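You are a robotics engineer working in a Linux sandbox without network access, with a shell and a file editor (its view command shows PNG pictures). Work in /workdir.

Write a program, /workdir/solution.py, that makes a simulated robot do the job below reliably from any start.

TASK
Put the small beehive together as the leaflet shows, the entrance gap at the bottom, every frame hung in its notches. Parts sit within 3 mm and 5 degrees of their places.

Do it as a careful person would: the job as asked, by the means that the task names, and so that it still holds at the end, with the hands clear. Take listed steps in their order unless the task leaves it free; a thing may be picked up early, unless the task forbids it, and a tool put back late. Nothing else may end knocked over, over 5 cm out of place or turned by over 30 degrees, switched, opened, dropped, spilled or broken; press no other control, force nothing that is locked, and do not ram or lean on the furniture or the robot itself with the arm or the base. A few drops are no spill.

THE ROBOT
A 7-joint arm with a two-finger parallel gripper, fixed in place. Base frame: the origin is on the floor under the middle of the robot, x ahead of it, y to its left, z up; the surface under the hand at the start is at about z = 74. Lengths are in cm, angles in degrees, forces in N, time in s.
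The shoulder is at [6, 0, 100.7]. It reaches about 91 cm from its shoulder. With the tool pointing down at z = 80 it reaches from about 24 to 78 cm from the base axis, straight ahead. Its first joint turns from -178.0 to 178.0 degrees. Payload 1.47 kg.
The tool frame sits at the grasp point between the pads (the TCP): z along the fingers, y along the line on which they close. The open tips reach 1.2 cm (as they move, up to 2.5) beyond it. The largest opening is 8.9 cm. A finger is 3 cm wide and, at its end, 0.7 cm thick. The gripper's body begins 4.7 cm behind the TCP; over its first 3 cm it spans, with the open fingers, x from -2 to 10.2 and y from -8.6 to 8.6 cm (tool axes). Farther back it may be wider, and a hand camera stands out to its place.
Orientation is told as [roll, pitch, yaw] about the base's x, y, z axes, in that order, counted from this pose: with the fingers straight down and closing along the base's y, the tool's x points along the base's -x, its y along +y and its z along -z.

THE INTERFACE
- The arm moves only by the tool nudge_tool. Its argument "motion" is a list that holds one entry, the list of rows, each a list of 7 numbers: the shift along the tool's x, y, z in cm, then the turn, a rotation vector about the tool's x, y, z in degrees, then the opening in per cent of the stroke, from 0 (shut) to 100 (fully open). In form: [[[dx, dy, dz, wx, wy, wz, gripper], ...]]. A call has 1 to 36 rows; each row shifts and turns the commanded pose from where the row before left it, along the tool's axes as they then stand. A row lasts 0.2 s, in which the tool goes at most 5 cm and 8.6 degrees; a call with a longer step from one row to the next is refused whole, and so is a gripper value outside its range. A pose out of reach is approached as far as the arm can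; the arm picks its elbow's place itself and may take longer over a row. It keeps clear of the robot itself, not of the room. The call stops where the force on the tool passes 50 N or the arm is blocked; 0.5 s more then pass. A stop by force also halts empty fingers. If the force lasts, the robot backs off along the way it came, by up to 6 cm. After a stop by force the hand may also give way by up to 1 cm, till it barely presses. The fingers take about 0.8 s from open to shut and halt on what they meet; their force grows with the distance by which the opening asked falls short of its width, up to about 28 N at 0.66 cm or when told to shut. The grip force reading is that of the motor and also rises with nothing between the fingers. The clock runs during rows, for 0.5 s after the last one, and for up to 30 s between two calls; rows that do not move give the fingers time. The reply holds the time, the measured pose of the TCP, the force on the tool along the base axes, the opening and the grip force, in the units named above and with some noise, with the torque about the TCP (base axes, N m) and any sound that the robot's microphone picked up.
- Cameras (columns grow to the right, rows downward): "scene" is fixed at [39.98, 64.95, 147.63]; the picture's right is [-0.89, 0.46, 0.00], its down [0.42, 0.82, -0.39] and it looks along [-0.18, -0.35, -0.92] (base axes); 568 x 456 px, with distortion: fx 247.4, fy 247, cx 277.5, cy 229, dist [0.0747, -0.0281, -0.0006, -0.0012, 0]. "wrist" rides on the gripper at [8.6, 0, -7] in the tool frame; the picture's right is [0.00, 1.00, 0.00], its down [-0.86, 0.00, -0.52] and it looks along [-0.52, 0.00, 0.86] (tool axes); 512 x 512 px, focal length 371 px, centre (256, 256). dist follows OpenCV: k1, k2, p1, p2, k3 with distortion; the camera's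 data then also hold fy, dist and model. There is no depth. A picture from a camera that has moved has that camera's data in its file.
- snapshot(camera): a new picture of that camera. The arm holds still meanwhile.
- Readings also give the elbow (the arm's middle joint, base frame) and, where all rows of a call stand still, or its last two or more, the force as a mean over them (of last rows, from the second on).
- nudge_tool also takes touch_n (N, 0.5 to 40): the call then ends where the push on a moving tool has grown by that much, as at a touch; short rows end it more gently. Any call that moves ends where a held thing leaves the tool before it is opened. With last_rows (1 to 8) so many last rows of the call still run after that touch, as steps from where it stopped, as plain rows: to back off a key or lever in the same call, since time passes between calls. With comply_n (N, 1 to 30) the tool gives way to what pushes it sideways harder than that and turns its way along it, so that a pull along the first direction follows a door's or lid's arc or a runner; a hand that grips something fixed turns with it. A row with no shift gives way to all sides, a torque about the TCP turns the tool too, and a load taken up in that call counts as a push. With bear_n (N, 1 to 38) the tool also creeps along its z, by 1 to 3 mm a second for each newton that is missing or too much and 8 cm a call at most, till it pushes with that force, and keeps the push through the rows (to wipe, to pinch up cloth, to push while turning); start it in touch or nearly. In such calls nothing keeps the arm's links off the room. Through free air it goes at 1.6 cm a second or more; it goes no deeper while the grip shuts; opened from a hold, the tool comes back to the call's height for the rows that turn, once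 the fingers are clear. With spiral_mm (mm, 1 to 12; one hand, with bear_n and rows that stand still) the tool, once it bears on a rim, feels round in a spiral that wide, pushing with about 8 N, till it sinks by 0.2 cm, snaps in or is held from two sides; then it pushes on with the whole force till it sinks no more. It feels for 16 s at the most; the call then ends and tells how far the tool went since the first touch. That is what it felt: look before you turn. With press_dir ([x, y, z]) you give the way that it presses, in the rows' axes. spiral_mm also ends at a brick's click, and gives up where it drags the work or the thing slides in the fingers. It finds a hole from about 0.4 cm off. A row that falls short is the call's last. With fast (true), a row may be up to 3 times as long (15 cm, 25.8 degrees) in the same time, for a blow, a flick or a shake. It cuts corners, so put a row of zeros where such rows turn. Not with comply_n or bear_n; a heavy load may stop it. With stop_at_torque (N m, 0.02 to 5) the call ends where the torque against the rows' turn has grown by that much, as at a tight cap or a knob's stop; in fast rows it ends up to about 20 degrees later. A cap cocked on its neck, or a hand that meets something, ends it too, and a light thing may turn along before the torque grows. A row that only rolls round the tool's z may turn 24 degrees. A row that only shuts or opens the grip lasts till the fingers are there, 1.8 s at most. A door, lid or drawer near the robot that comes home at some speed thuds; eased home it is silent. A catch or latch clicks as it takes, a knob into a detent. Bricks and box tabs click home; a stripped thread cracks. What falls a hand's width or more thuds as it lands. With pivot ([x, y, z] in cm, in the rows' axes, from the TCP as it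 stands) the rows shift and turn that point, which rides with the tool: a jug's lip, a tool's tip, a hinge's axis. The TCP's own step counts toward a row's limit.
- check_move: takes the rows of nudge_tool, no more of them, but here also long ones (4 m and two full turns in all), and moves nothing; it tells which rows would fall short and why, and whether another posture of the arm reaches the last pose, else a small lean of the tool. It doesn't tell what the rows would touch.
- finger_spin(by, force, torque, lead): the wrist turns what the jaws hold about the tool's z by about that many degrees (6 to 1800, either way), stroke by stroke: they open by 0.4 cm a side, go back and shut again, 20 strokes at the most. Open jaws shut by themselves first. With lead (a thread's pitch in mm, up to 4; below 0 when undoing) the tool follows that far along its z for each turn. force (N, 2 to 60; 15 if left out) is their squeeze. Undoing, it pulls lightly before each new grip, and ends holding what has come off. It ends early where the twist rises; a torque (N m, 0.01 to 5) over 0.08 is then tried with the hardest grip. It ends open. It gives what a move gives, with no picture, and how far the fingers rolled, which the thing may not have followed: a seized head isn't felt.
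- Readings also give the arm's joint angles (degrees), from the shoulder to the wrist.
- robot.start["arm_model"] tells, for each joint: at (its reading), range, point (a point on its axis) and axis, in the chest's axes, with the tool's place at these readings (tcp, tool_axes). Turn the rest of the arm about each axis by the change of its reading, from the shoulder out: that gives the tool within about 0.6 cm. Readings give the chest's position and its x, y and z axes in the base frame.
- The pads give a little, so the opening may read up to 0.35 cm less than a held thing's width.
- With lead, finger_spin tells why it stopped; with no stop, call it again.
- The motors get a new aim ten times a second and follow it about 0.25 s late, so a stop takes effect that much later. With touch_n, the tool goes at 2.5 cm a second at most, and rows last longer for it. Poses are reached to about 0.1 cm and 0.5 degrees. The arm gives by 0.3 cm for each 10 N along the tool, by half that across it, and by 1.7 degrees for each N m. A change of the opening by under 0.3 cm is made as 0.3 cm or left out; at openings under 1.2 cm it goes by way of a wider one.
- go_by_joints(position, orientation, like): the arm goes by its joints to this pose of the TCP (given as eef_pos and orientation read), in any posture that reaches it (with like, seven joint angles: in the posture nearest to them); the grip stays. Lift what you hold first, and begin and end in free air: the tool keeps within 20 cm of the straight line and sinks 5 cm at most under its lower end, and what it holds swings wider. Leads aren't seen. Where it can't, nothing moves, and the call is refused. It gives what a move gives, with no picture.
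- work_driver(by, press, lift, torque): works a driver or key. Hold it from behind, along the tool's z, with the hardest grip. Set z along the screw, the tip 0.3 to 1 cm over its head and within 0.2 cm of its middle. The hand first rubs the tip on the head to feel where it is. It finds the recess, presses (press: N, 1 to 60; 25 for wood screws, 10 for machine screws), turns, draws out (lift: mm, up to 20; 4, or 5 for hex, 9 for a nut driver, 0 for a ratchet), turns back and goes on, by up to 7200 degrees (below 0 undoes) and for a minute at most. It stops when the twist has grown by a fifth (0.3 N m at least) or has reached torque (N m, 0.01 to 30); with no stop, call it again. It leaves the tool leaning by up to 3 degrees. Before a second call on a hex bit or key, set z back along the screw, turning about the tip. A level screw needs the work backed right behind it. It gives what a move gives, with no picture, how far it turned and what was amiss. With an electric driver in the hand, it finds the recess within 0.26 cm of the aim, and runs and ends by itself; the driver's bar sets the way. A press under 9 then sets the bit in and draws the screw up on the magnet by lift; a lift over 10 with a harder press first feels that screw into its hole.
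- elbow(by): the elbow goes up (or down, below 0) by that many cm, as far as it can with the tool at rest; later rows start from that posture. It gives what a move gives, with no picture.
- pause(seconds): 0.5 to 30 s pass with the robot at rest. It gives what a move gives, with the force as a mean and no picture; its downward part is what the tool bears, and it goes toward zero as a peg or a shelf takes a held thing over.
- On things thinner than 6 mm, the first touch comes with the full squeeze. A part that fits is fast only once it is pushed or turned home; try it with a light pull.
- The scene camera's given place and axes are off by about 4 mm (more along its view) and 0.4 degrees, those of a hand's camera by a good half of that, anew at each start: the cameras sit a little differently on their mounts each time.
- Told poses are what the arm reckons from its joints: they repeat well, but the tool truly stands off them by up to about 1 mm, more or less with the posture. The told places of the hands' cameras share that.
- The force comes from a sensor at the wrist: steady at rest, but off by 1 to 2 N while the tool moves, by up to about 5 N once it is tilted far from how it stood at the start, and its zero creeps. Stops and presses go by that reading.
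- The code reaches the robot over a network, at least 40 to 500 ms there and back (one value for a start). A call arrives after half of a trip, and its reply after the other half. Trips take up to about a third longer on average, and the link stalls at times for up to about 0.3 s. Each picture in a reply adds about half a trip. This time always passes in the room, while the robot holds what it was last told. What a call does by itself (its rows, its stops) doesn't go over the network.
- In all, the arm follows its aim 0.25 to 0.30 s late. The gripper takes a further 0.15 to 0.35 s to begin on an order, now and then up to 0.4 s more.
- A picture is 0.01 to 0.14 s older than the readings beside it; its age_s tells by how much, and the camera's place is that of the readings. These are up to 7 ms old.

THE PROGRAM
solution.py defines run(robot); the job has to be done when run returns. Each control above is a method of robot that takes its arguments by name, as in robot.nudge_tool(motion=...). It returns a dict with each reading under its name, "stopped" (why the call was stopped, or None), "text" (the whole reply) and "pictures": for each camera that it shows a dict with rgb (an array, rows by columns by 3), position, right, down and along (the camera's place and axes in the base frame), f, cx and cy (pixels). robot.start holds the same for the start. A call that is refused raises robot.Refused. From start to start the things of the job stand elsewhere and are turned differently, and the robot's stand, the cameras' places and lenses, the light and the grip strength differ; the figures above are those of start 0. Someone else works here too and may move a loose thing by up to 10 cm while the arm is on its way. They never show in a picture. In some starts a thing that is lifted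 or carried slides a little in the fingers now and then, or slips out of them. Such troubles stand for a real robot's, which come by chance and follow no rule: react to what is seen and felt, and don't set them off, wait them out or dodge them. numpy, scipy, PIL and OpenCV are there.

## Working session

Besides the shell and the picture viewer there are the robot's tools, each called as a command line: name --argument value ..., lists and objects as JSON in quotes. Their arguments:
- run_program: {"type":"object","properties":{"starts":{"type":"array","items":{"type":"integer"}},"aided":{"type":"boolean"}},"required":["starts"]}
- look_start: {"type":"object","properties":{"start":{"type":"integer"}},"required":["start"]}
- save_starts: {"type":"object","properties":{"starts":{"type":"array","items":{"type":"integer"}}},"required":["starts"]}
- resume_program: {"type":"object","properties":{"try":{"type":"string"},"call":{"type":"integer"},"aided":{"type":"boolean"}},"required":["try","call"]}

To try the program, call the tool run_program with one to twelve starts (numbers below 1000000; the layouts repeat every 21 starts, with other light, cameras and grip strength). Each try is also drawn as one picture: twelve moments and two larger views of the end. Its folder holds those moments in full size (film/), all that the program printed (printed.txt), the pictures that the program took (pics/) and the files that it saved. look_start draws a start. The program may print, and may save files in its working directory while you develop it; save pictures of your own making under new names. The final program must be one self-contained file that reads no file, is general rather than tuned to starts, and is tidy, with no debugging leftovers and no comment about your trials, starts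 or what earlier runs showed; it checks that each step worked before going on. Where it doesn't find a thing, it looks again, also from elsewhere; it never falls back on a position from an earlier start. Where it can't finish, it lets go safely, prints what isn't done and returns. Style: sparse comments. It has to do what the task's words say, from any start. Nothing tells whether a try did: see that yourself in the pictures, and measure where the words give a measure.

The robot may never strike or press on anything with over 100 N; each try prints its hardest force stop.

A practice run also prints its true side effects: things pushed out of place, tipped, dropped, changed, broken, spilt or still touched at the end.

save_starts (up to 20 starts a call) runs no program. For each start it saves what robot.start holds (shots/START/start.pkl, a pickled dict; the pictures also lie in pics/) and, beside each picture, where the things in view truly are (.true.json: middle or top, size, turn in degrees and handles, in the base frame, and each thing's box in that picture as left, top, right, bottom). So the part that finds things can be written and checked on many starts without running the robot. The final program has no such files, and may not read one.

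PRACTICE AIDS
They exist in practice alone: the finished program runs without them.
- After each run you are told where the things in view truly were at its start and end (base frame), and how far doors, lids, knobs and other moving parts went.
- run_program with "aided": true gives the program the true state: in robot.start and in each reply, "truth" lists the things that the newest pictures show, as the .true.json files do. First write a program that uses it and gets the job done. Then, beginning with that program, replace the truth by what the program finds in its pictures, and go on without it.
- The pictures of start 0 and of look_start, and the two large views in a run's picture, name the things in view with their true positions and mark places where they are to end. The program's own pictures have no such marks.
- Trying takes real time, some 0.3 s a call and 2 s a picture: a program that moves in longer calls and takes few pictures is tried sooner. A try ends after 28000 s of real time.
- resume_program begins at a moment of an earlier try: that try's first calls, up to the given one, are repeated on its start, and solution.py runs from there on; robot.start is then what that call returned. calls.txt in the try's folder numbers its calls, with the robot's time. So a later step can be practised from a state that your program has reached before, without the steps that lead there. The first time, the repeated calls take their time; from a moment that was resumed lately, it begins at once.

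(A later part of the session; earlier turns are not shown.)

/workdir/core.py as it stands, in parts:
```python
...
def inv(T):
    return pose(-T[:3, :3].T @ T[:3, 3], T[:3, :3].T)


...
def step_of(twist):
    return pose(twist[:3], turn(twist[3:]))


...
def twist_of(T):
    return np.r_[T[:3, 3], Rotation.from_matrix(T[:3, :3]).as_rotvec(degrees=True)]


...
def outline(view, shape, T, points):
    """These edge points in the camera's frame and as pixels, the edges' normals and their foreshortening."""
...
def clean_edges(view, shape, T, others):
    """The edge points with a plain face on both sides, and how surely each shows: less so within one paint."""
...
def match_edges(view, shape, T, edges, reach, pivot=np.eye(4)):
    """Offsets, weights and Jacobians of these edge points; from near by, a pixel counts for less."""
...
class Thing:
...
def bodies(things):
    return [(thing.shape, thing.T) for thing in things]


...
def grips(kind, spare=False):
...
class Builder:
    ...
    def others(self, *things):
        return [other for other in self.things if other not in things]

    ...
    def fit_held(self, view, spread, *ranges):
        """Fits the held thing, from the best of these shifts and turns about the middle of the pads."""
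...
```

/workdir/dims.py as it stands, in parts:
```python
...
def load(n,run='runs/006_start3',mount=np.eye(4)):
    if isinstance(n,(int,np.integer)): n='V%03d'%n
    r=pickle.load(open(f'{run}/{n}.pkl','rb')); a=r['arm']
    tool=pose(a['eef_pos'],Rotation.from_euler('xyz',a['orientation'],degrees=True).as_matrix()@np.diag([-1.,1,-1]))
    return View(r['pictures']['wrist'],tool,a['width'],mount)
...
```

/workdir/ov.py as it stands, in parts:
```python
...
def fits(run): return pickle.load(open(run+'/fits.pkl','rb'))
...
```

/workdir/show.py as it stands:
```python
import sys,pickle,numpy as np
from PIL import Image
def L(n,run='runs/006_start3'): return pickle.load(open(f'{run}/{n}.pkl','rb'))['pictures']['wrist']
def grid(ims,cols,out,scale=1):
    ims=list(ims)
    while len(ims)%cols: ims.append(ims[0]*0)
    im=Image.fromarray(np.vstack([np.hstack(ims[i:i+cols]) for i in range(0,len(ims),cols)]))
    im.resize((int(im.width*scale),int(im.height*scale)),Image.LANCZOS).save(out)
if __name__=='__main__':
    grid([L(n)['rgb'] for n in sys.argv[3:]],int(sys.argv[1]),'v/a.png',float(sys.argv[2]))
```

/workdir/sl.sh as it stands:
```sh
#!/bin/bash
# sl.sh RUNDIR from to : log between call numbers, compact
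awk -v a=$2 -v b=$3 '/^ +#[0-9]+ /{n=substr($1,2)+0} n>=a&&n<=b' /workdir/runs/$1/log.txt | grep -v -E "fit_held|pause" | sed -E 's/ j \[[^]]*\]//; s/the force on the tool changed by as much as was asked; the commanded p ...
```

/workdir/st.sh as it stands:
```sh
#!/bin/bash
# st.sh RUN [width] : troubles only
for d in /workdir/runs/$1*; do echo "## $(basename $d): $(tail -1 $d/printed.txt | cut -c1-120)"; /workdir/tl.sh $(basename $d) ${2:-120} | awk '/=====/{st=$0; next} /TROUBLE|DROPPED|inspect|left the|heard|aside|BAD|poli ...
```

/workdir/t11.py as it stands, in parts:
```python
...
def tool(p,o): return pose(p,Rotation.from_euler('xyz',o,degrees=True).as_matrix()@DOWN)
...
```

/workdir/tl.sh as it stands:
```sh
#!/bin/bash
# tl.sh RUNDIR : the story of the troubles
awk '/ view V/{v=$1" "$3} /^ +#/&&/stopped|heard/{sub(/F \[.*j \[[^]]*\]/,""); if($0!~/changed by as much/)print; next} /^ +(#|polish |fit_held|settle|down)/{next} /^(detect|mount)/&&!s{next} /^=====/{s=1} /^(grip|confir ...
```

View /workdir/v/a.png

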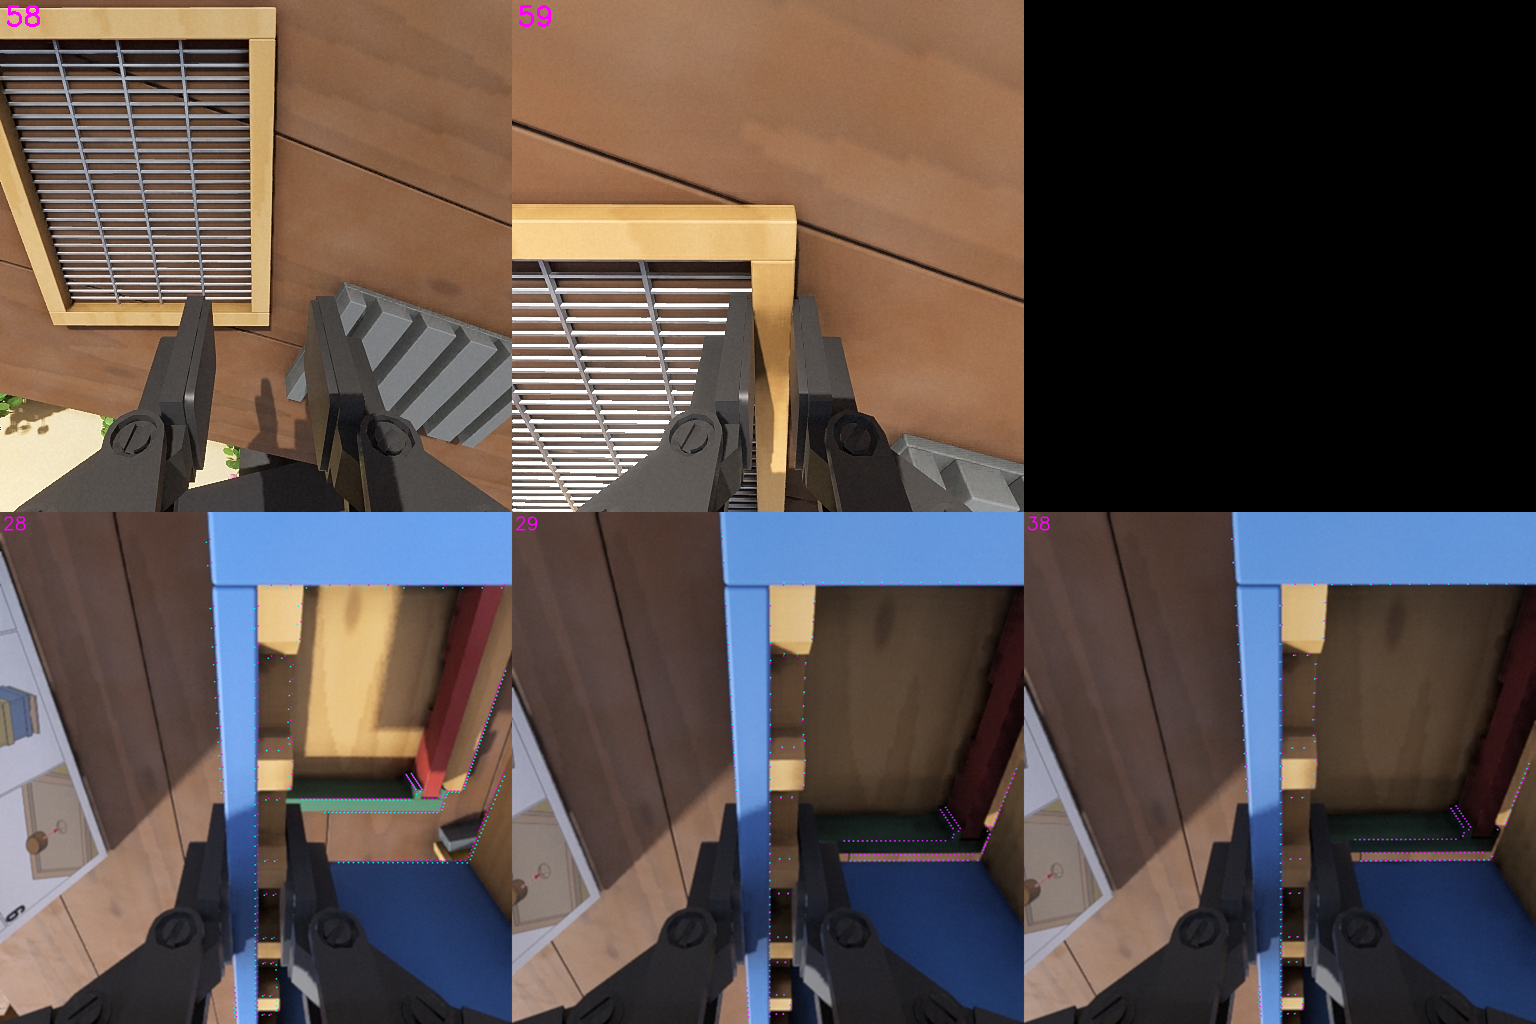

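```bash
cd /workdir && cat > t30.py <<'E'
from dims import *
import core,sys
core.LOG=print
run='runs/033_start7'; F=pickle.load(open(run+'/fits.pkl','rb'))
n=59
f=[f for f in F if f['n']==n-1][-1]; v=load(n,run,f['mount'])
b=core.Builder.__new__(core.Builder); b.held=core.Thing(f['kind'],f['after']); b.things=[core.Thing(k,T) for k,T in f['others']]+[b.held]
g=min(core.grips(f['kind']),key=lambda g:np.abs(twist_of(inv(f['after']@g.tool)@v.tool)).sum()); b.bar=g.bar
b.grip=g.tool@step_of(twist_of(inv(f['after']@g.tool)@v.tool)*[1,0,1,0,1,0])
r=b.fit_held(v,core.JUST_GRIPPED)
s=b.held.shape; e,sure=clean_edges(v,s,r.T,bodies(b.others(b.held)))
off,w,_,_=match_edges(v,s,r.T,e,2.5); px=outline(v,s,r.T,e)[1]
im=cv2.resize(v.rgb.astype(np.uint8),None,fx=3,fy=3,interpolation=cv2.INTER_CUBIC)
for u,o,ww in zip(px,off,w): cv2.circle(im,tuple(np.round((u+.5)*3-.5).astype(int)),3,(0,255,0) if abs(o)<1 and ww>.5 else (255,0,255) if ww>.5 else (0,0,255),-1)
cv2.imwrite('v/a.png',im[550:1536,:1000,::-1]); print(twist_of(f['mount']).round(2))
print(np.c_[px.round(),off.round(1),w.round(1),sure][::5])
E
python t30.py
```

```text
   fit_held (0.15, 0.1, 0.03, 0.3, 0.1, 0.5) False 93 0.45/0.14 [0.05, 0.0, 0.0, -0.06, 0.0, -0.01]
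[-0.12  0.16  0.35  0.3  -0.23 -0.05]
[[ 2.72000000e+02  4.91000000e+02  2.00000000e-01  1.00000000e+00
   1.00000000e+00]
 [ 2.52000000e+02  4.95000000e+02  8.00000000e-01  0.00000000e+00
   1.00000000e+00]
 [ 2.93000000e+02  2.50000000e+01 -1.00000000e+00  0.00000000e+00
   1.00000000e+00]
 [ 1.87000000e+02  4.30000000e+01 -1.00000000e+00  0.00000000e+00
   1.00000000e+00]
 [ 1.11000000e+02  4.30000000e+01  0.00000000e+00  0.00000000e+00
   1.00000000e+00]
 [ 3.60000000e+01  4.30000000e+01  3.00000000e-01  0.00000000e+00
   1.00000000e+00]
 [ 2.73000000e+02  4.68000000e+02  1.00000000e-01  1.00000000e+00
   1.00000000e+00]
 [ 2.74000000e+02  4.47000000e+02  0.00000000e+00  1.00000000e+00
   1.00000000e+00]
 [ 2.75000000e+02  4.23000000e+02 -1.00000000e-01  1.00000000e+00
   1.00000000e+00]
 [ 2.83000000e+02  2.59000000e+02 -1.00000000e-01  1.00000000e+00
   1.00000000e+00]
 [ 2.85000000e+02  2.08000000e+02 -3.00000000e-01  6.99999988e-01
   1.00000000e+00]
 [ 2.88000000e+02  1.48000000e+02 -5.00000000e-01  0.00000000e+00
   1.00000000e+00]
 [ 2.91000000e+02  7.60000000e+01  4.00000000e-01  0.00000000e+00
   1.00000000e+00]
 [ 2.44000000e+02  4.64000000e+02 -0.00000000e+00  1.00000000e+00
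   3.50000000e-01]
 [ 2.43000000e+02  4.42000000e+02 -0.00000000e+00  1.00000000e+00
   1.00000000e+00]
 [ 2.38000000e+02  2.68000000e+02  4.00000000e-01  1.00000000e+00
   1.00000000e+00]
 [ 2.37000000e+02  2.18000000e+02 -9.00000000e-01  0.00000000e+00
   1.00000000e+00]
 [ 2.35000000e+02  1.60000000e+02 -7.00000000e-01  0.00000000e+00
   1.00000000e+00]
 [ 2.33000000e+02  9.10000000e+01 -5.00000000e-01  0.00000000e+00
   1.00000000e+00]]
```

View /workdir/v/a.png

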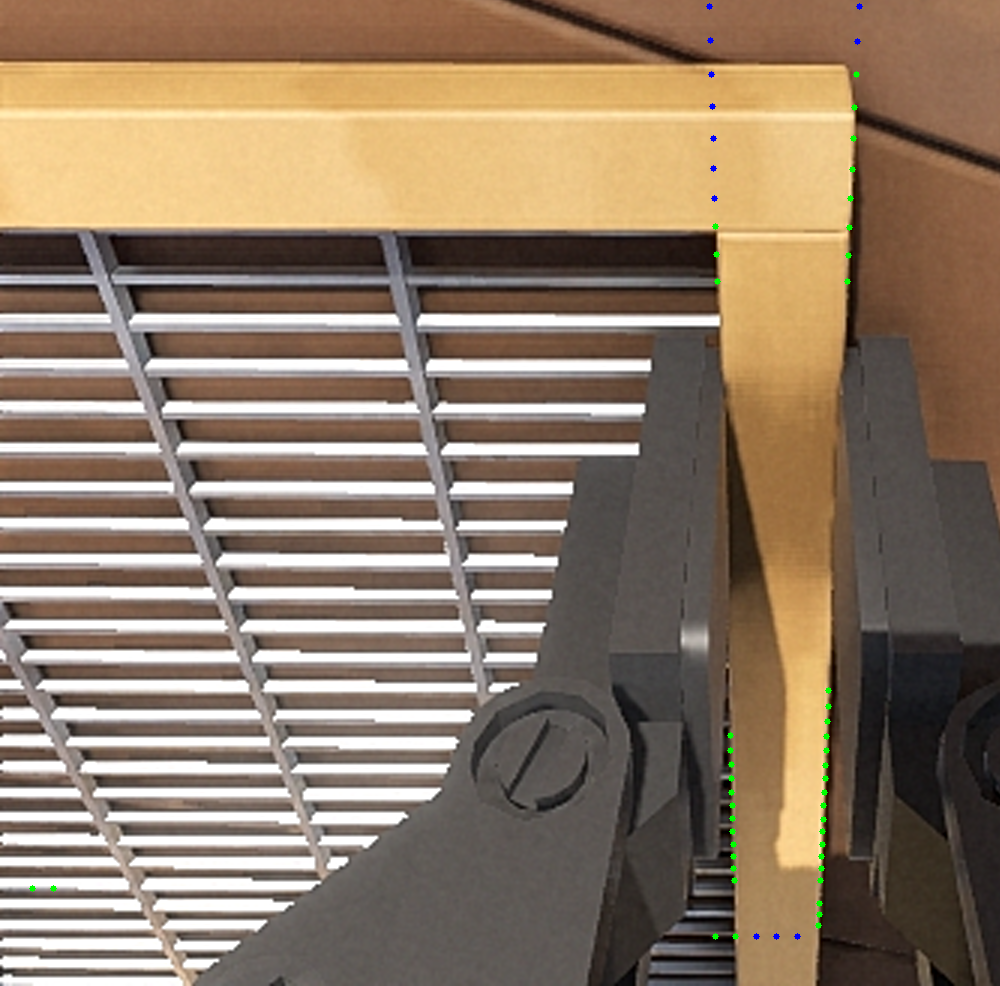

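```bash
cd /workdir && ./sl.sh 033_start7 317 350 160 | grep -v "^#[0-9]* [0-9]* .*F \|go_by\|settle\|view V"; echo; for s in 5 0; do echo "## $s"; ./st.sh 033_start$s 130 60 | tail -n +15 | grep -v "=====\|aside .* 0 " | head -28; done
```

```text
confirm excluder 93 0.45/0.14 [0.04, -0.0, 0.0, -0.06, 0.0, -0.01]
TROUBLE the excluder is not in the fingers as planned
===== excluder (0, 0, 14.0)
plan excluder 0.7 0.78 1.2 [0.0, -6.9, 2.8, 0.0, 0.0, 180.0] [76.0, 60.0, 77.0, 170.0, 0.0, 0.0]
measure excluder sup 0.58 weak 0.32 n 320 col 0.75 [0.05, -0.08, 0.0, 0.0, -0.02, 0.02] [14.84, 61.41, 74.02]
   down -0.04 None
confirm excluder 96 0.45/0.17 [-0.01, -0.0, -0.0, -0.01, -0.0, -0.13]
TROUBLE the excluder is not in the fingers as planned
===== excluder (0, 0, 14.0)
plan excluder 0.7 0.78 1.2 [0.0, -6.9, 2.8, 0.0, 0.0, 180.0] [76.0, 61.0, 77.0, 170.0, 0.0, 0.0]
measure excluder sup 0.59 weak 0.33 n 315 col 0.75 [0.0, 0.04, 0.02, 0.01, -0.02, 0.04] [14.81, 61.43, 74.03]
   down 0.05 None
confirm excluder 95 0.45/0.17 [-0.23, -0.01, -0.0, 0.05, -0.0, -0.13]
TROUBLE the excluder is not in the fingers as planned

## 5
[#368 V068] TROUBLE there was no room to take the excluder
[#395 V072] polished excluder 9.31 0.86/0.78 [69.55  8.84 74.51] [ 0.  0. -1.]
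[#395 V072] TROUBLE there was no room to take the excluder
[#424 V076] polished excluder 8.2 0.83/0.72 [72.54  8.94 74.53] [ 0.  0. -1.]
[#424 V076] TROUBLE there was no room to take the excluder
[#453 V080] polished excluder 8.86 0.97/0.97 [74.08 11.41 74.49] [-0.008 -0.005 -1.021]
[#453 V080] TROUBLE there was no room to take the excluder
[#482 V084] polished excluder 0.0 0.62/0.64 [72.56  8.91 74.02] [-0.041 -0.013 -1.203]
[#482 V084] detect excluder 1.71 [73.92  8.73 74.  ] 169.6
   #820 nudge 5 1693.2 [47.42, -51.54, 108.97] [0.7, 15.0, 99.8]  ['mean force: [0.31, -0.58, -0.89]', 'heard: thud']
[#817 V146] DROPPED roof [ 47.4 -51.5 109. ]
[#840 V150] polished roof 0.0 0.09/0.05 [ 47.66 -51.83  79.41] [-0.024 -0.003  1.   ]
[#840 V150] polished roof 8.88 0.83/0.70 [ 51.6  -42.28  78.38] [-0.105 -0.046  0.993]
## 0
   #422 nudge 5 711.5 [67.88, 18.84, 100.73] [0.0, -0.1, 132.1]  ['stopped in row 4: the held thing left the tool; the commanded p
[#420 V076] DROPPED honey box [ 64.7  21.2 100.8]
[#445 V080] polished honey box 0.0 0.22/0.22 [69.75 25.81 93.45] [ 0.002 -0.002  1.   ]
[#445 V080] detect honey box 0.99 [73.61 24.23 73.99] 136.6
   #656 nudge 19 1095.2 [69.78, -12.1, 101.14] [0.1, -0.1, 133.3]  ['heard: thud', 'stopped in row 6: the held thing left the tool
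[#654 V118] TROUBLE the way was cut short (stopped in row 6: the held thing left the tool; the commanded pose is now the measured 
[#654 V118] DROPPED crown board [ 69.8 -12.1 101.2]
[#677 V122] polished crown board 0.0 0.04/0.02 [74.68 -7.43 74.97] [-0.031  0.053  0.998]
[#677 V122] polished crown board 0.0 0.17/0.15 [91.46 -7.51 80.45] [-0.036  0.868 -0.495]
[#737 V135] polished crown board 0.0 0.36/0.30 [55.86 32.12 81.18] [ 0.028 -0.855  0.518]
[#737 V135] TROUBLE no crown board was found
[#798 V148] polished crown board 1.31 0.71/0.69 [55.37 32.16 82.23] [-0.085  0.912  0.402]
[#798 V148] TROUBLE no crown board was found
[#859 V161] polished crown board 0.55 0.51/0.41 [50.51 36.38 81.3 ] [ 0.  1. -0.]
[#859 V161] TROUBLE no crown board was found
[#920 V174] polished crown board 0.0 0.51/0.45 [-2.09 75.73 88.39] [-0.037 -0.953  0.3  ]
[#920 V174] TROUBLE no crown board was found
[#981 V187] polished crown board 0.0 0.30/0.23 [57.7  30.97 80.46] [-0.005  0.945 -0.327]
[#981 V187] TROUBLE no crown board was found
[#1042 V200] polished crown board 3.74 0.92/0.55 [52.64 33.58 75.35] [-0. -0. -1.]
[#1060 V204] polished crown board 3.08 0.94/0.80 [52.95 33.31 74.98] [-0.  0. -1.]
[#1060 V204] TROUBLE there is no room to take the crown board
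[#1078 V208] TROUBLE there is no room to take the crown board
[#1096 V212] TROUBLE there is no room to take the crown board
```

```bash
cd /workdir && for d in runs/025_* runs/028_* runs/029_* runs/033_*; do awk -v d=$(basename $d) '{if(p){print p, (/TROUBLE/?"-> T":""); p=""}} /^measure.*sup/{for(i=1;i<NF;i++){if($i=="sup")s=$(i+1); if($i=="weak")w=$(i+1); if($i=="col")c=$(i+1); if($i=="n")n=$(i+1)}; if(s<0.72||w<0.5||s+c<1.2)p=d" "$2" "s" "w" c"c" n"n}' $d/log.txt; done | sed 's/_start/_/' | sort -k3,3n | awk '{printf "%-46s%s", $0, (NR%3?"| ":"\n")}'; echo; ./st.sh 033_start6 130 60 | tail -n +15 | head -20;  ./st.sh 033_start4 130 60 | tail -n +15 | head -12
```

```text
025_33 bung 0.03 0.02 c0.00 n128              | 025_30 brood 0.07 0.07 c0.10 n527             | 025_27 brood 0.11 0.08 c0.18 n496             
028_17 deep 0.17 0.12 c0.94 n181 -> T         | 028_17 deep 0.18 0.15 c0.43 n144 -> T         | 028_17 deep 0.24 0.25 c0.50 n95 -> T          
028_17 deep 0.25 0.27 c0.77 n182 -> T         | 025_21 entrance 0.31 0.31 c0.03 n117          | 028_17 deep 0.32 0.31 c0.26 n102 -> T         
025_32 brood 0.34 0.15 c0.10 n42 -> T         | 028_17 deep 0.36 0.35 c0.48 n222 -> T         | 028_15 deep 0.37 0.33 c0.18 n100 -> T         
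025_23 honey 0.40 0.39 c0.31 n395             | 025_32 brood 0.44 0.43 c0.00 n46 -> T         | 028_15 deep 0.47 0.47 c0.95 n100 -> T         
025_32 entrance 0.51 0.47 c0.00 n114          | 025_32 brood 0.52 0.49 c0.00 n31 -> T         | 028_15 deep 0.53 0.54 c0.98 n99               
033_0 floor 0.54 0.81 c0.62 n65               | 025_25 bung 0.55 0.56 c0.99 n120              | 033_7 excluder 0.58 0.32 c0.75 n320           
025_32 brood 0.59 0.40 c0.00 n28 -> T         | 033_7 excluder 0.59 0.32 c0.75 n314           | 033_7 excluder 0.59 0.32 c0.76 n319           
033_7 excluder 0.59 0.33 c0.75 n315           | 033_7 excluder 0.59 0.33 c0.75 n317           | 033_7 excluder 0.59 0.33 c0.75 n318           
033_7 excluder 0.59 0.33 c0.75 n318           | 033_7 excluder 0.59 0.33 c0.76 n320           | 029_42 floor 0.60 1.00 c0.32 n53              
025_32 brood 0.62 0.59 c0.00 n38 -> T         | 029_46 bung 0.63 0.56 c0.95 n106              | 029_48 floor 0.63 0.90 c0.65 n136             
025_24 floor 0.64 0.52 c0.62 n221             | 033_4 roof 0.64 0.53 c0.51 n256               | 025_25 roof 0.65 0.33 c0.97 n220              
029_41 honey 0.66 0.62 c0.85 n575             | 025_25 roof 0.67 0.32 c0.96 n219              | 025_25 roof 0.67 0.35 c0.96 n219              
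029_38 bung 0.67 0.59 c0.94 n106              | 033_4 bung 0.67 0.61 c0.79 n471               | 033_6 floor 0.67 0.72 c0.36 n131 -> T         
025_25 roof 0.68 0.33 c0.96 n220              | 025_25 roof 0.68 0.33 c0.96 n223              | 025_25 roof 0.68 0.35 c0.97 n218              
029_43 honey 0.68 0.65 c0.83 n446             | 029_47 bung 0.68 0.57 c0.96 n440              | 033_2 floor 0.68 0.74 c0.62 n128              
033_6 floor 0.68 0.91 c0.36 n131 -> T         | 025_22 honey 0.69 0.66 c0.83 n605             | 029_47 bung 0.70 0.67 c1.00 n121              
025_25 roof 0.71 0.57 c0.99 n238              | 025_29 honey 0.71 0.53 c0.74 n563             | 029_38 floor 0.71 0.70 c0.45 n171             
029_43 bung 0.71 0.67 c0.90 n121              | 029_44 floor 0.71 0.96 c0.58 n133             | 029_40 crown 0.72 0.47 c0.89 n533             
033_6 floor 0.73 0.56 c0.36 n160              | 029_45 crown 0.74 0.49 c0.69 n553             | 033_6 shallow 0.76 0.08 c0.55 n100 -> T       
029_43 floor 0.79 0.91 c0.33 n153             | 025_22 deep 0.90 0.32 c1.00 n100              | 029_46 deep 0.91 0.49 c1.00 n88               
025_25 honey 1.00 1.00 c0.00 n12              | 025_32 brood 1.00 1.00 c0.17 n126             | 
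[#606 V113] detect shallow frame 0.84 [57.97  4.41 74.61] 106.5
[#606 V113] detect shallow frame 0.49 [54.13 10.32 74.61] 105.9
[#606 V113] polished shallow frame 0.0 0.33/0.31 [56.36  7.1  75.21] [ 0.036 -0.008 -0.999]
[#630 V118] ===== shallow frame (0, 0, 15.7)
[#640 V119] TROUBLE the fingers did not get down beside the shallow frame
[#662 V123] polished shallow frame 4.86 0.76/0.76 [57.75  4.35 77.45] [-0.004  0.018  1.   ]
[#685 V128] ===== shallow frame (3, 0, 15.7)
[#694 V129] TROUBLE the fingers did not get down beside the shallow frame
[#716 V133] polished shallow frame 4.63 0.75/0.70 [58.1   5.01 77.52] [0.103 0.013 0.995]
[#716 V133] ===== shallow frame (3, 0, 15.7)
[#720 V134] TROUBLE the fingers did not get down beside the shallow frame
[#742 V138] polished shallow frame 4.91 0.78/0.68 [58.56  5.3  77.53] [-0.033  0.012  0.999]
[#742 V138] ===== shallow frame (3, 0, 15.7)
[#746 V139] TROUBLE the fingers did not get down beside the shallow frame
[#768 V143] polished shallow frame 5.43 0.79/0.84 [58.68  5.47 77.52] [-0.004  0.011  1.002]
[#768 V143] ===== shallow frame (3, 0, 15.7)
[#772 V144] TROUBLE the fingers did not get down beside the shallow frame
[#795 V148] polished shallow frame 0.0 0.73/0.79 [59.32  5.77 77.57] [ 0.046 -0.043  1.33 ]
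[#795 V148] polished shallow frame 5.66 0.80/0.80 [58.36  8.2  77.59] [ 0.32  -0.022  0.947]
[#795 V148] ===== shallow frame (3, 0, 15.7)
[#719 V135] ===== roof (0, 0, 20.7)
[#723 V136] TROUBLE the fingers missed the roof
[#748 V140] polished roof 5.9 0.82/0.80 [75.28 24.26 78.87] [0. 0. 1.]
[#748 V140] ===== roof (0, 0, 20.7)
[#753 V141] TROUBLE the fingers missed the roof
[#778 V145] polished roof 5.02 0.79/0.73 [75.29 24.25 78.84] [ 0. -0.  1.]
[#778 V145] ===== roof (0, 0, 20.7)
[#783 V146] TROUBLE the fingers missed the roof
[#808 V150] polished roof 4.62 0.77/0.71 [75.28 24.26 78.84] [ 0. -0.  1.]
[#808 V150] ===== roof (0, 0, 20.7)
[#813 V151] TROUBLE the fingers missed the roof
[#838 V155] polished roof 5.58 0.81/0.77 [75.28 24.26 78.85] [-0. -0.  1.]
```

```bash
cd /workdir; ls; wc -l src/*
```

```text
a.txt
b.txt
ba.pkl
build.sh
cam.py
col.pkl
core.py
dev
dims.py
ed.py
full.py
g.py
lay
lg.sh
lib0.py
meas.py
mkdev.sh
mkslip.sh
o1.txt
o2.txt
ov.py
pics
runs
sheet.py
shots
show.py
sl.sh
sm.sh
solution.py
src
src_018
src_021
src_022
src_023
src_025b
src_028
st.sh
start0
t1.py
t10.py
t11.py
t12.py
t13.py
t14.py
t15.py
t16.py
t17.py
t18.py
t19.py
t2.py
t20.py
t21.py
t22.py
t23.py
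t24.py
t25.py
t26.py
t27.py
t28.py
t29.py
t3.py
t30.py
t4.py
t5.py
t6.out
t6.py
t7.py
t8.py
t9.py
tl.sh
tr.py
v
   85 src/10_geom.py
  109 src/20_shapes.py
  265 src/30_fit.py
  130 src/40_find.py
  160 src/45_stray.py
  168 src/50_arm.py
  330 src/60_plan.py
  649 src/70_job.py
   12 src/90_run.py
 1908 total
```

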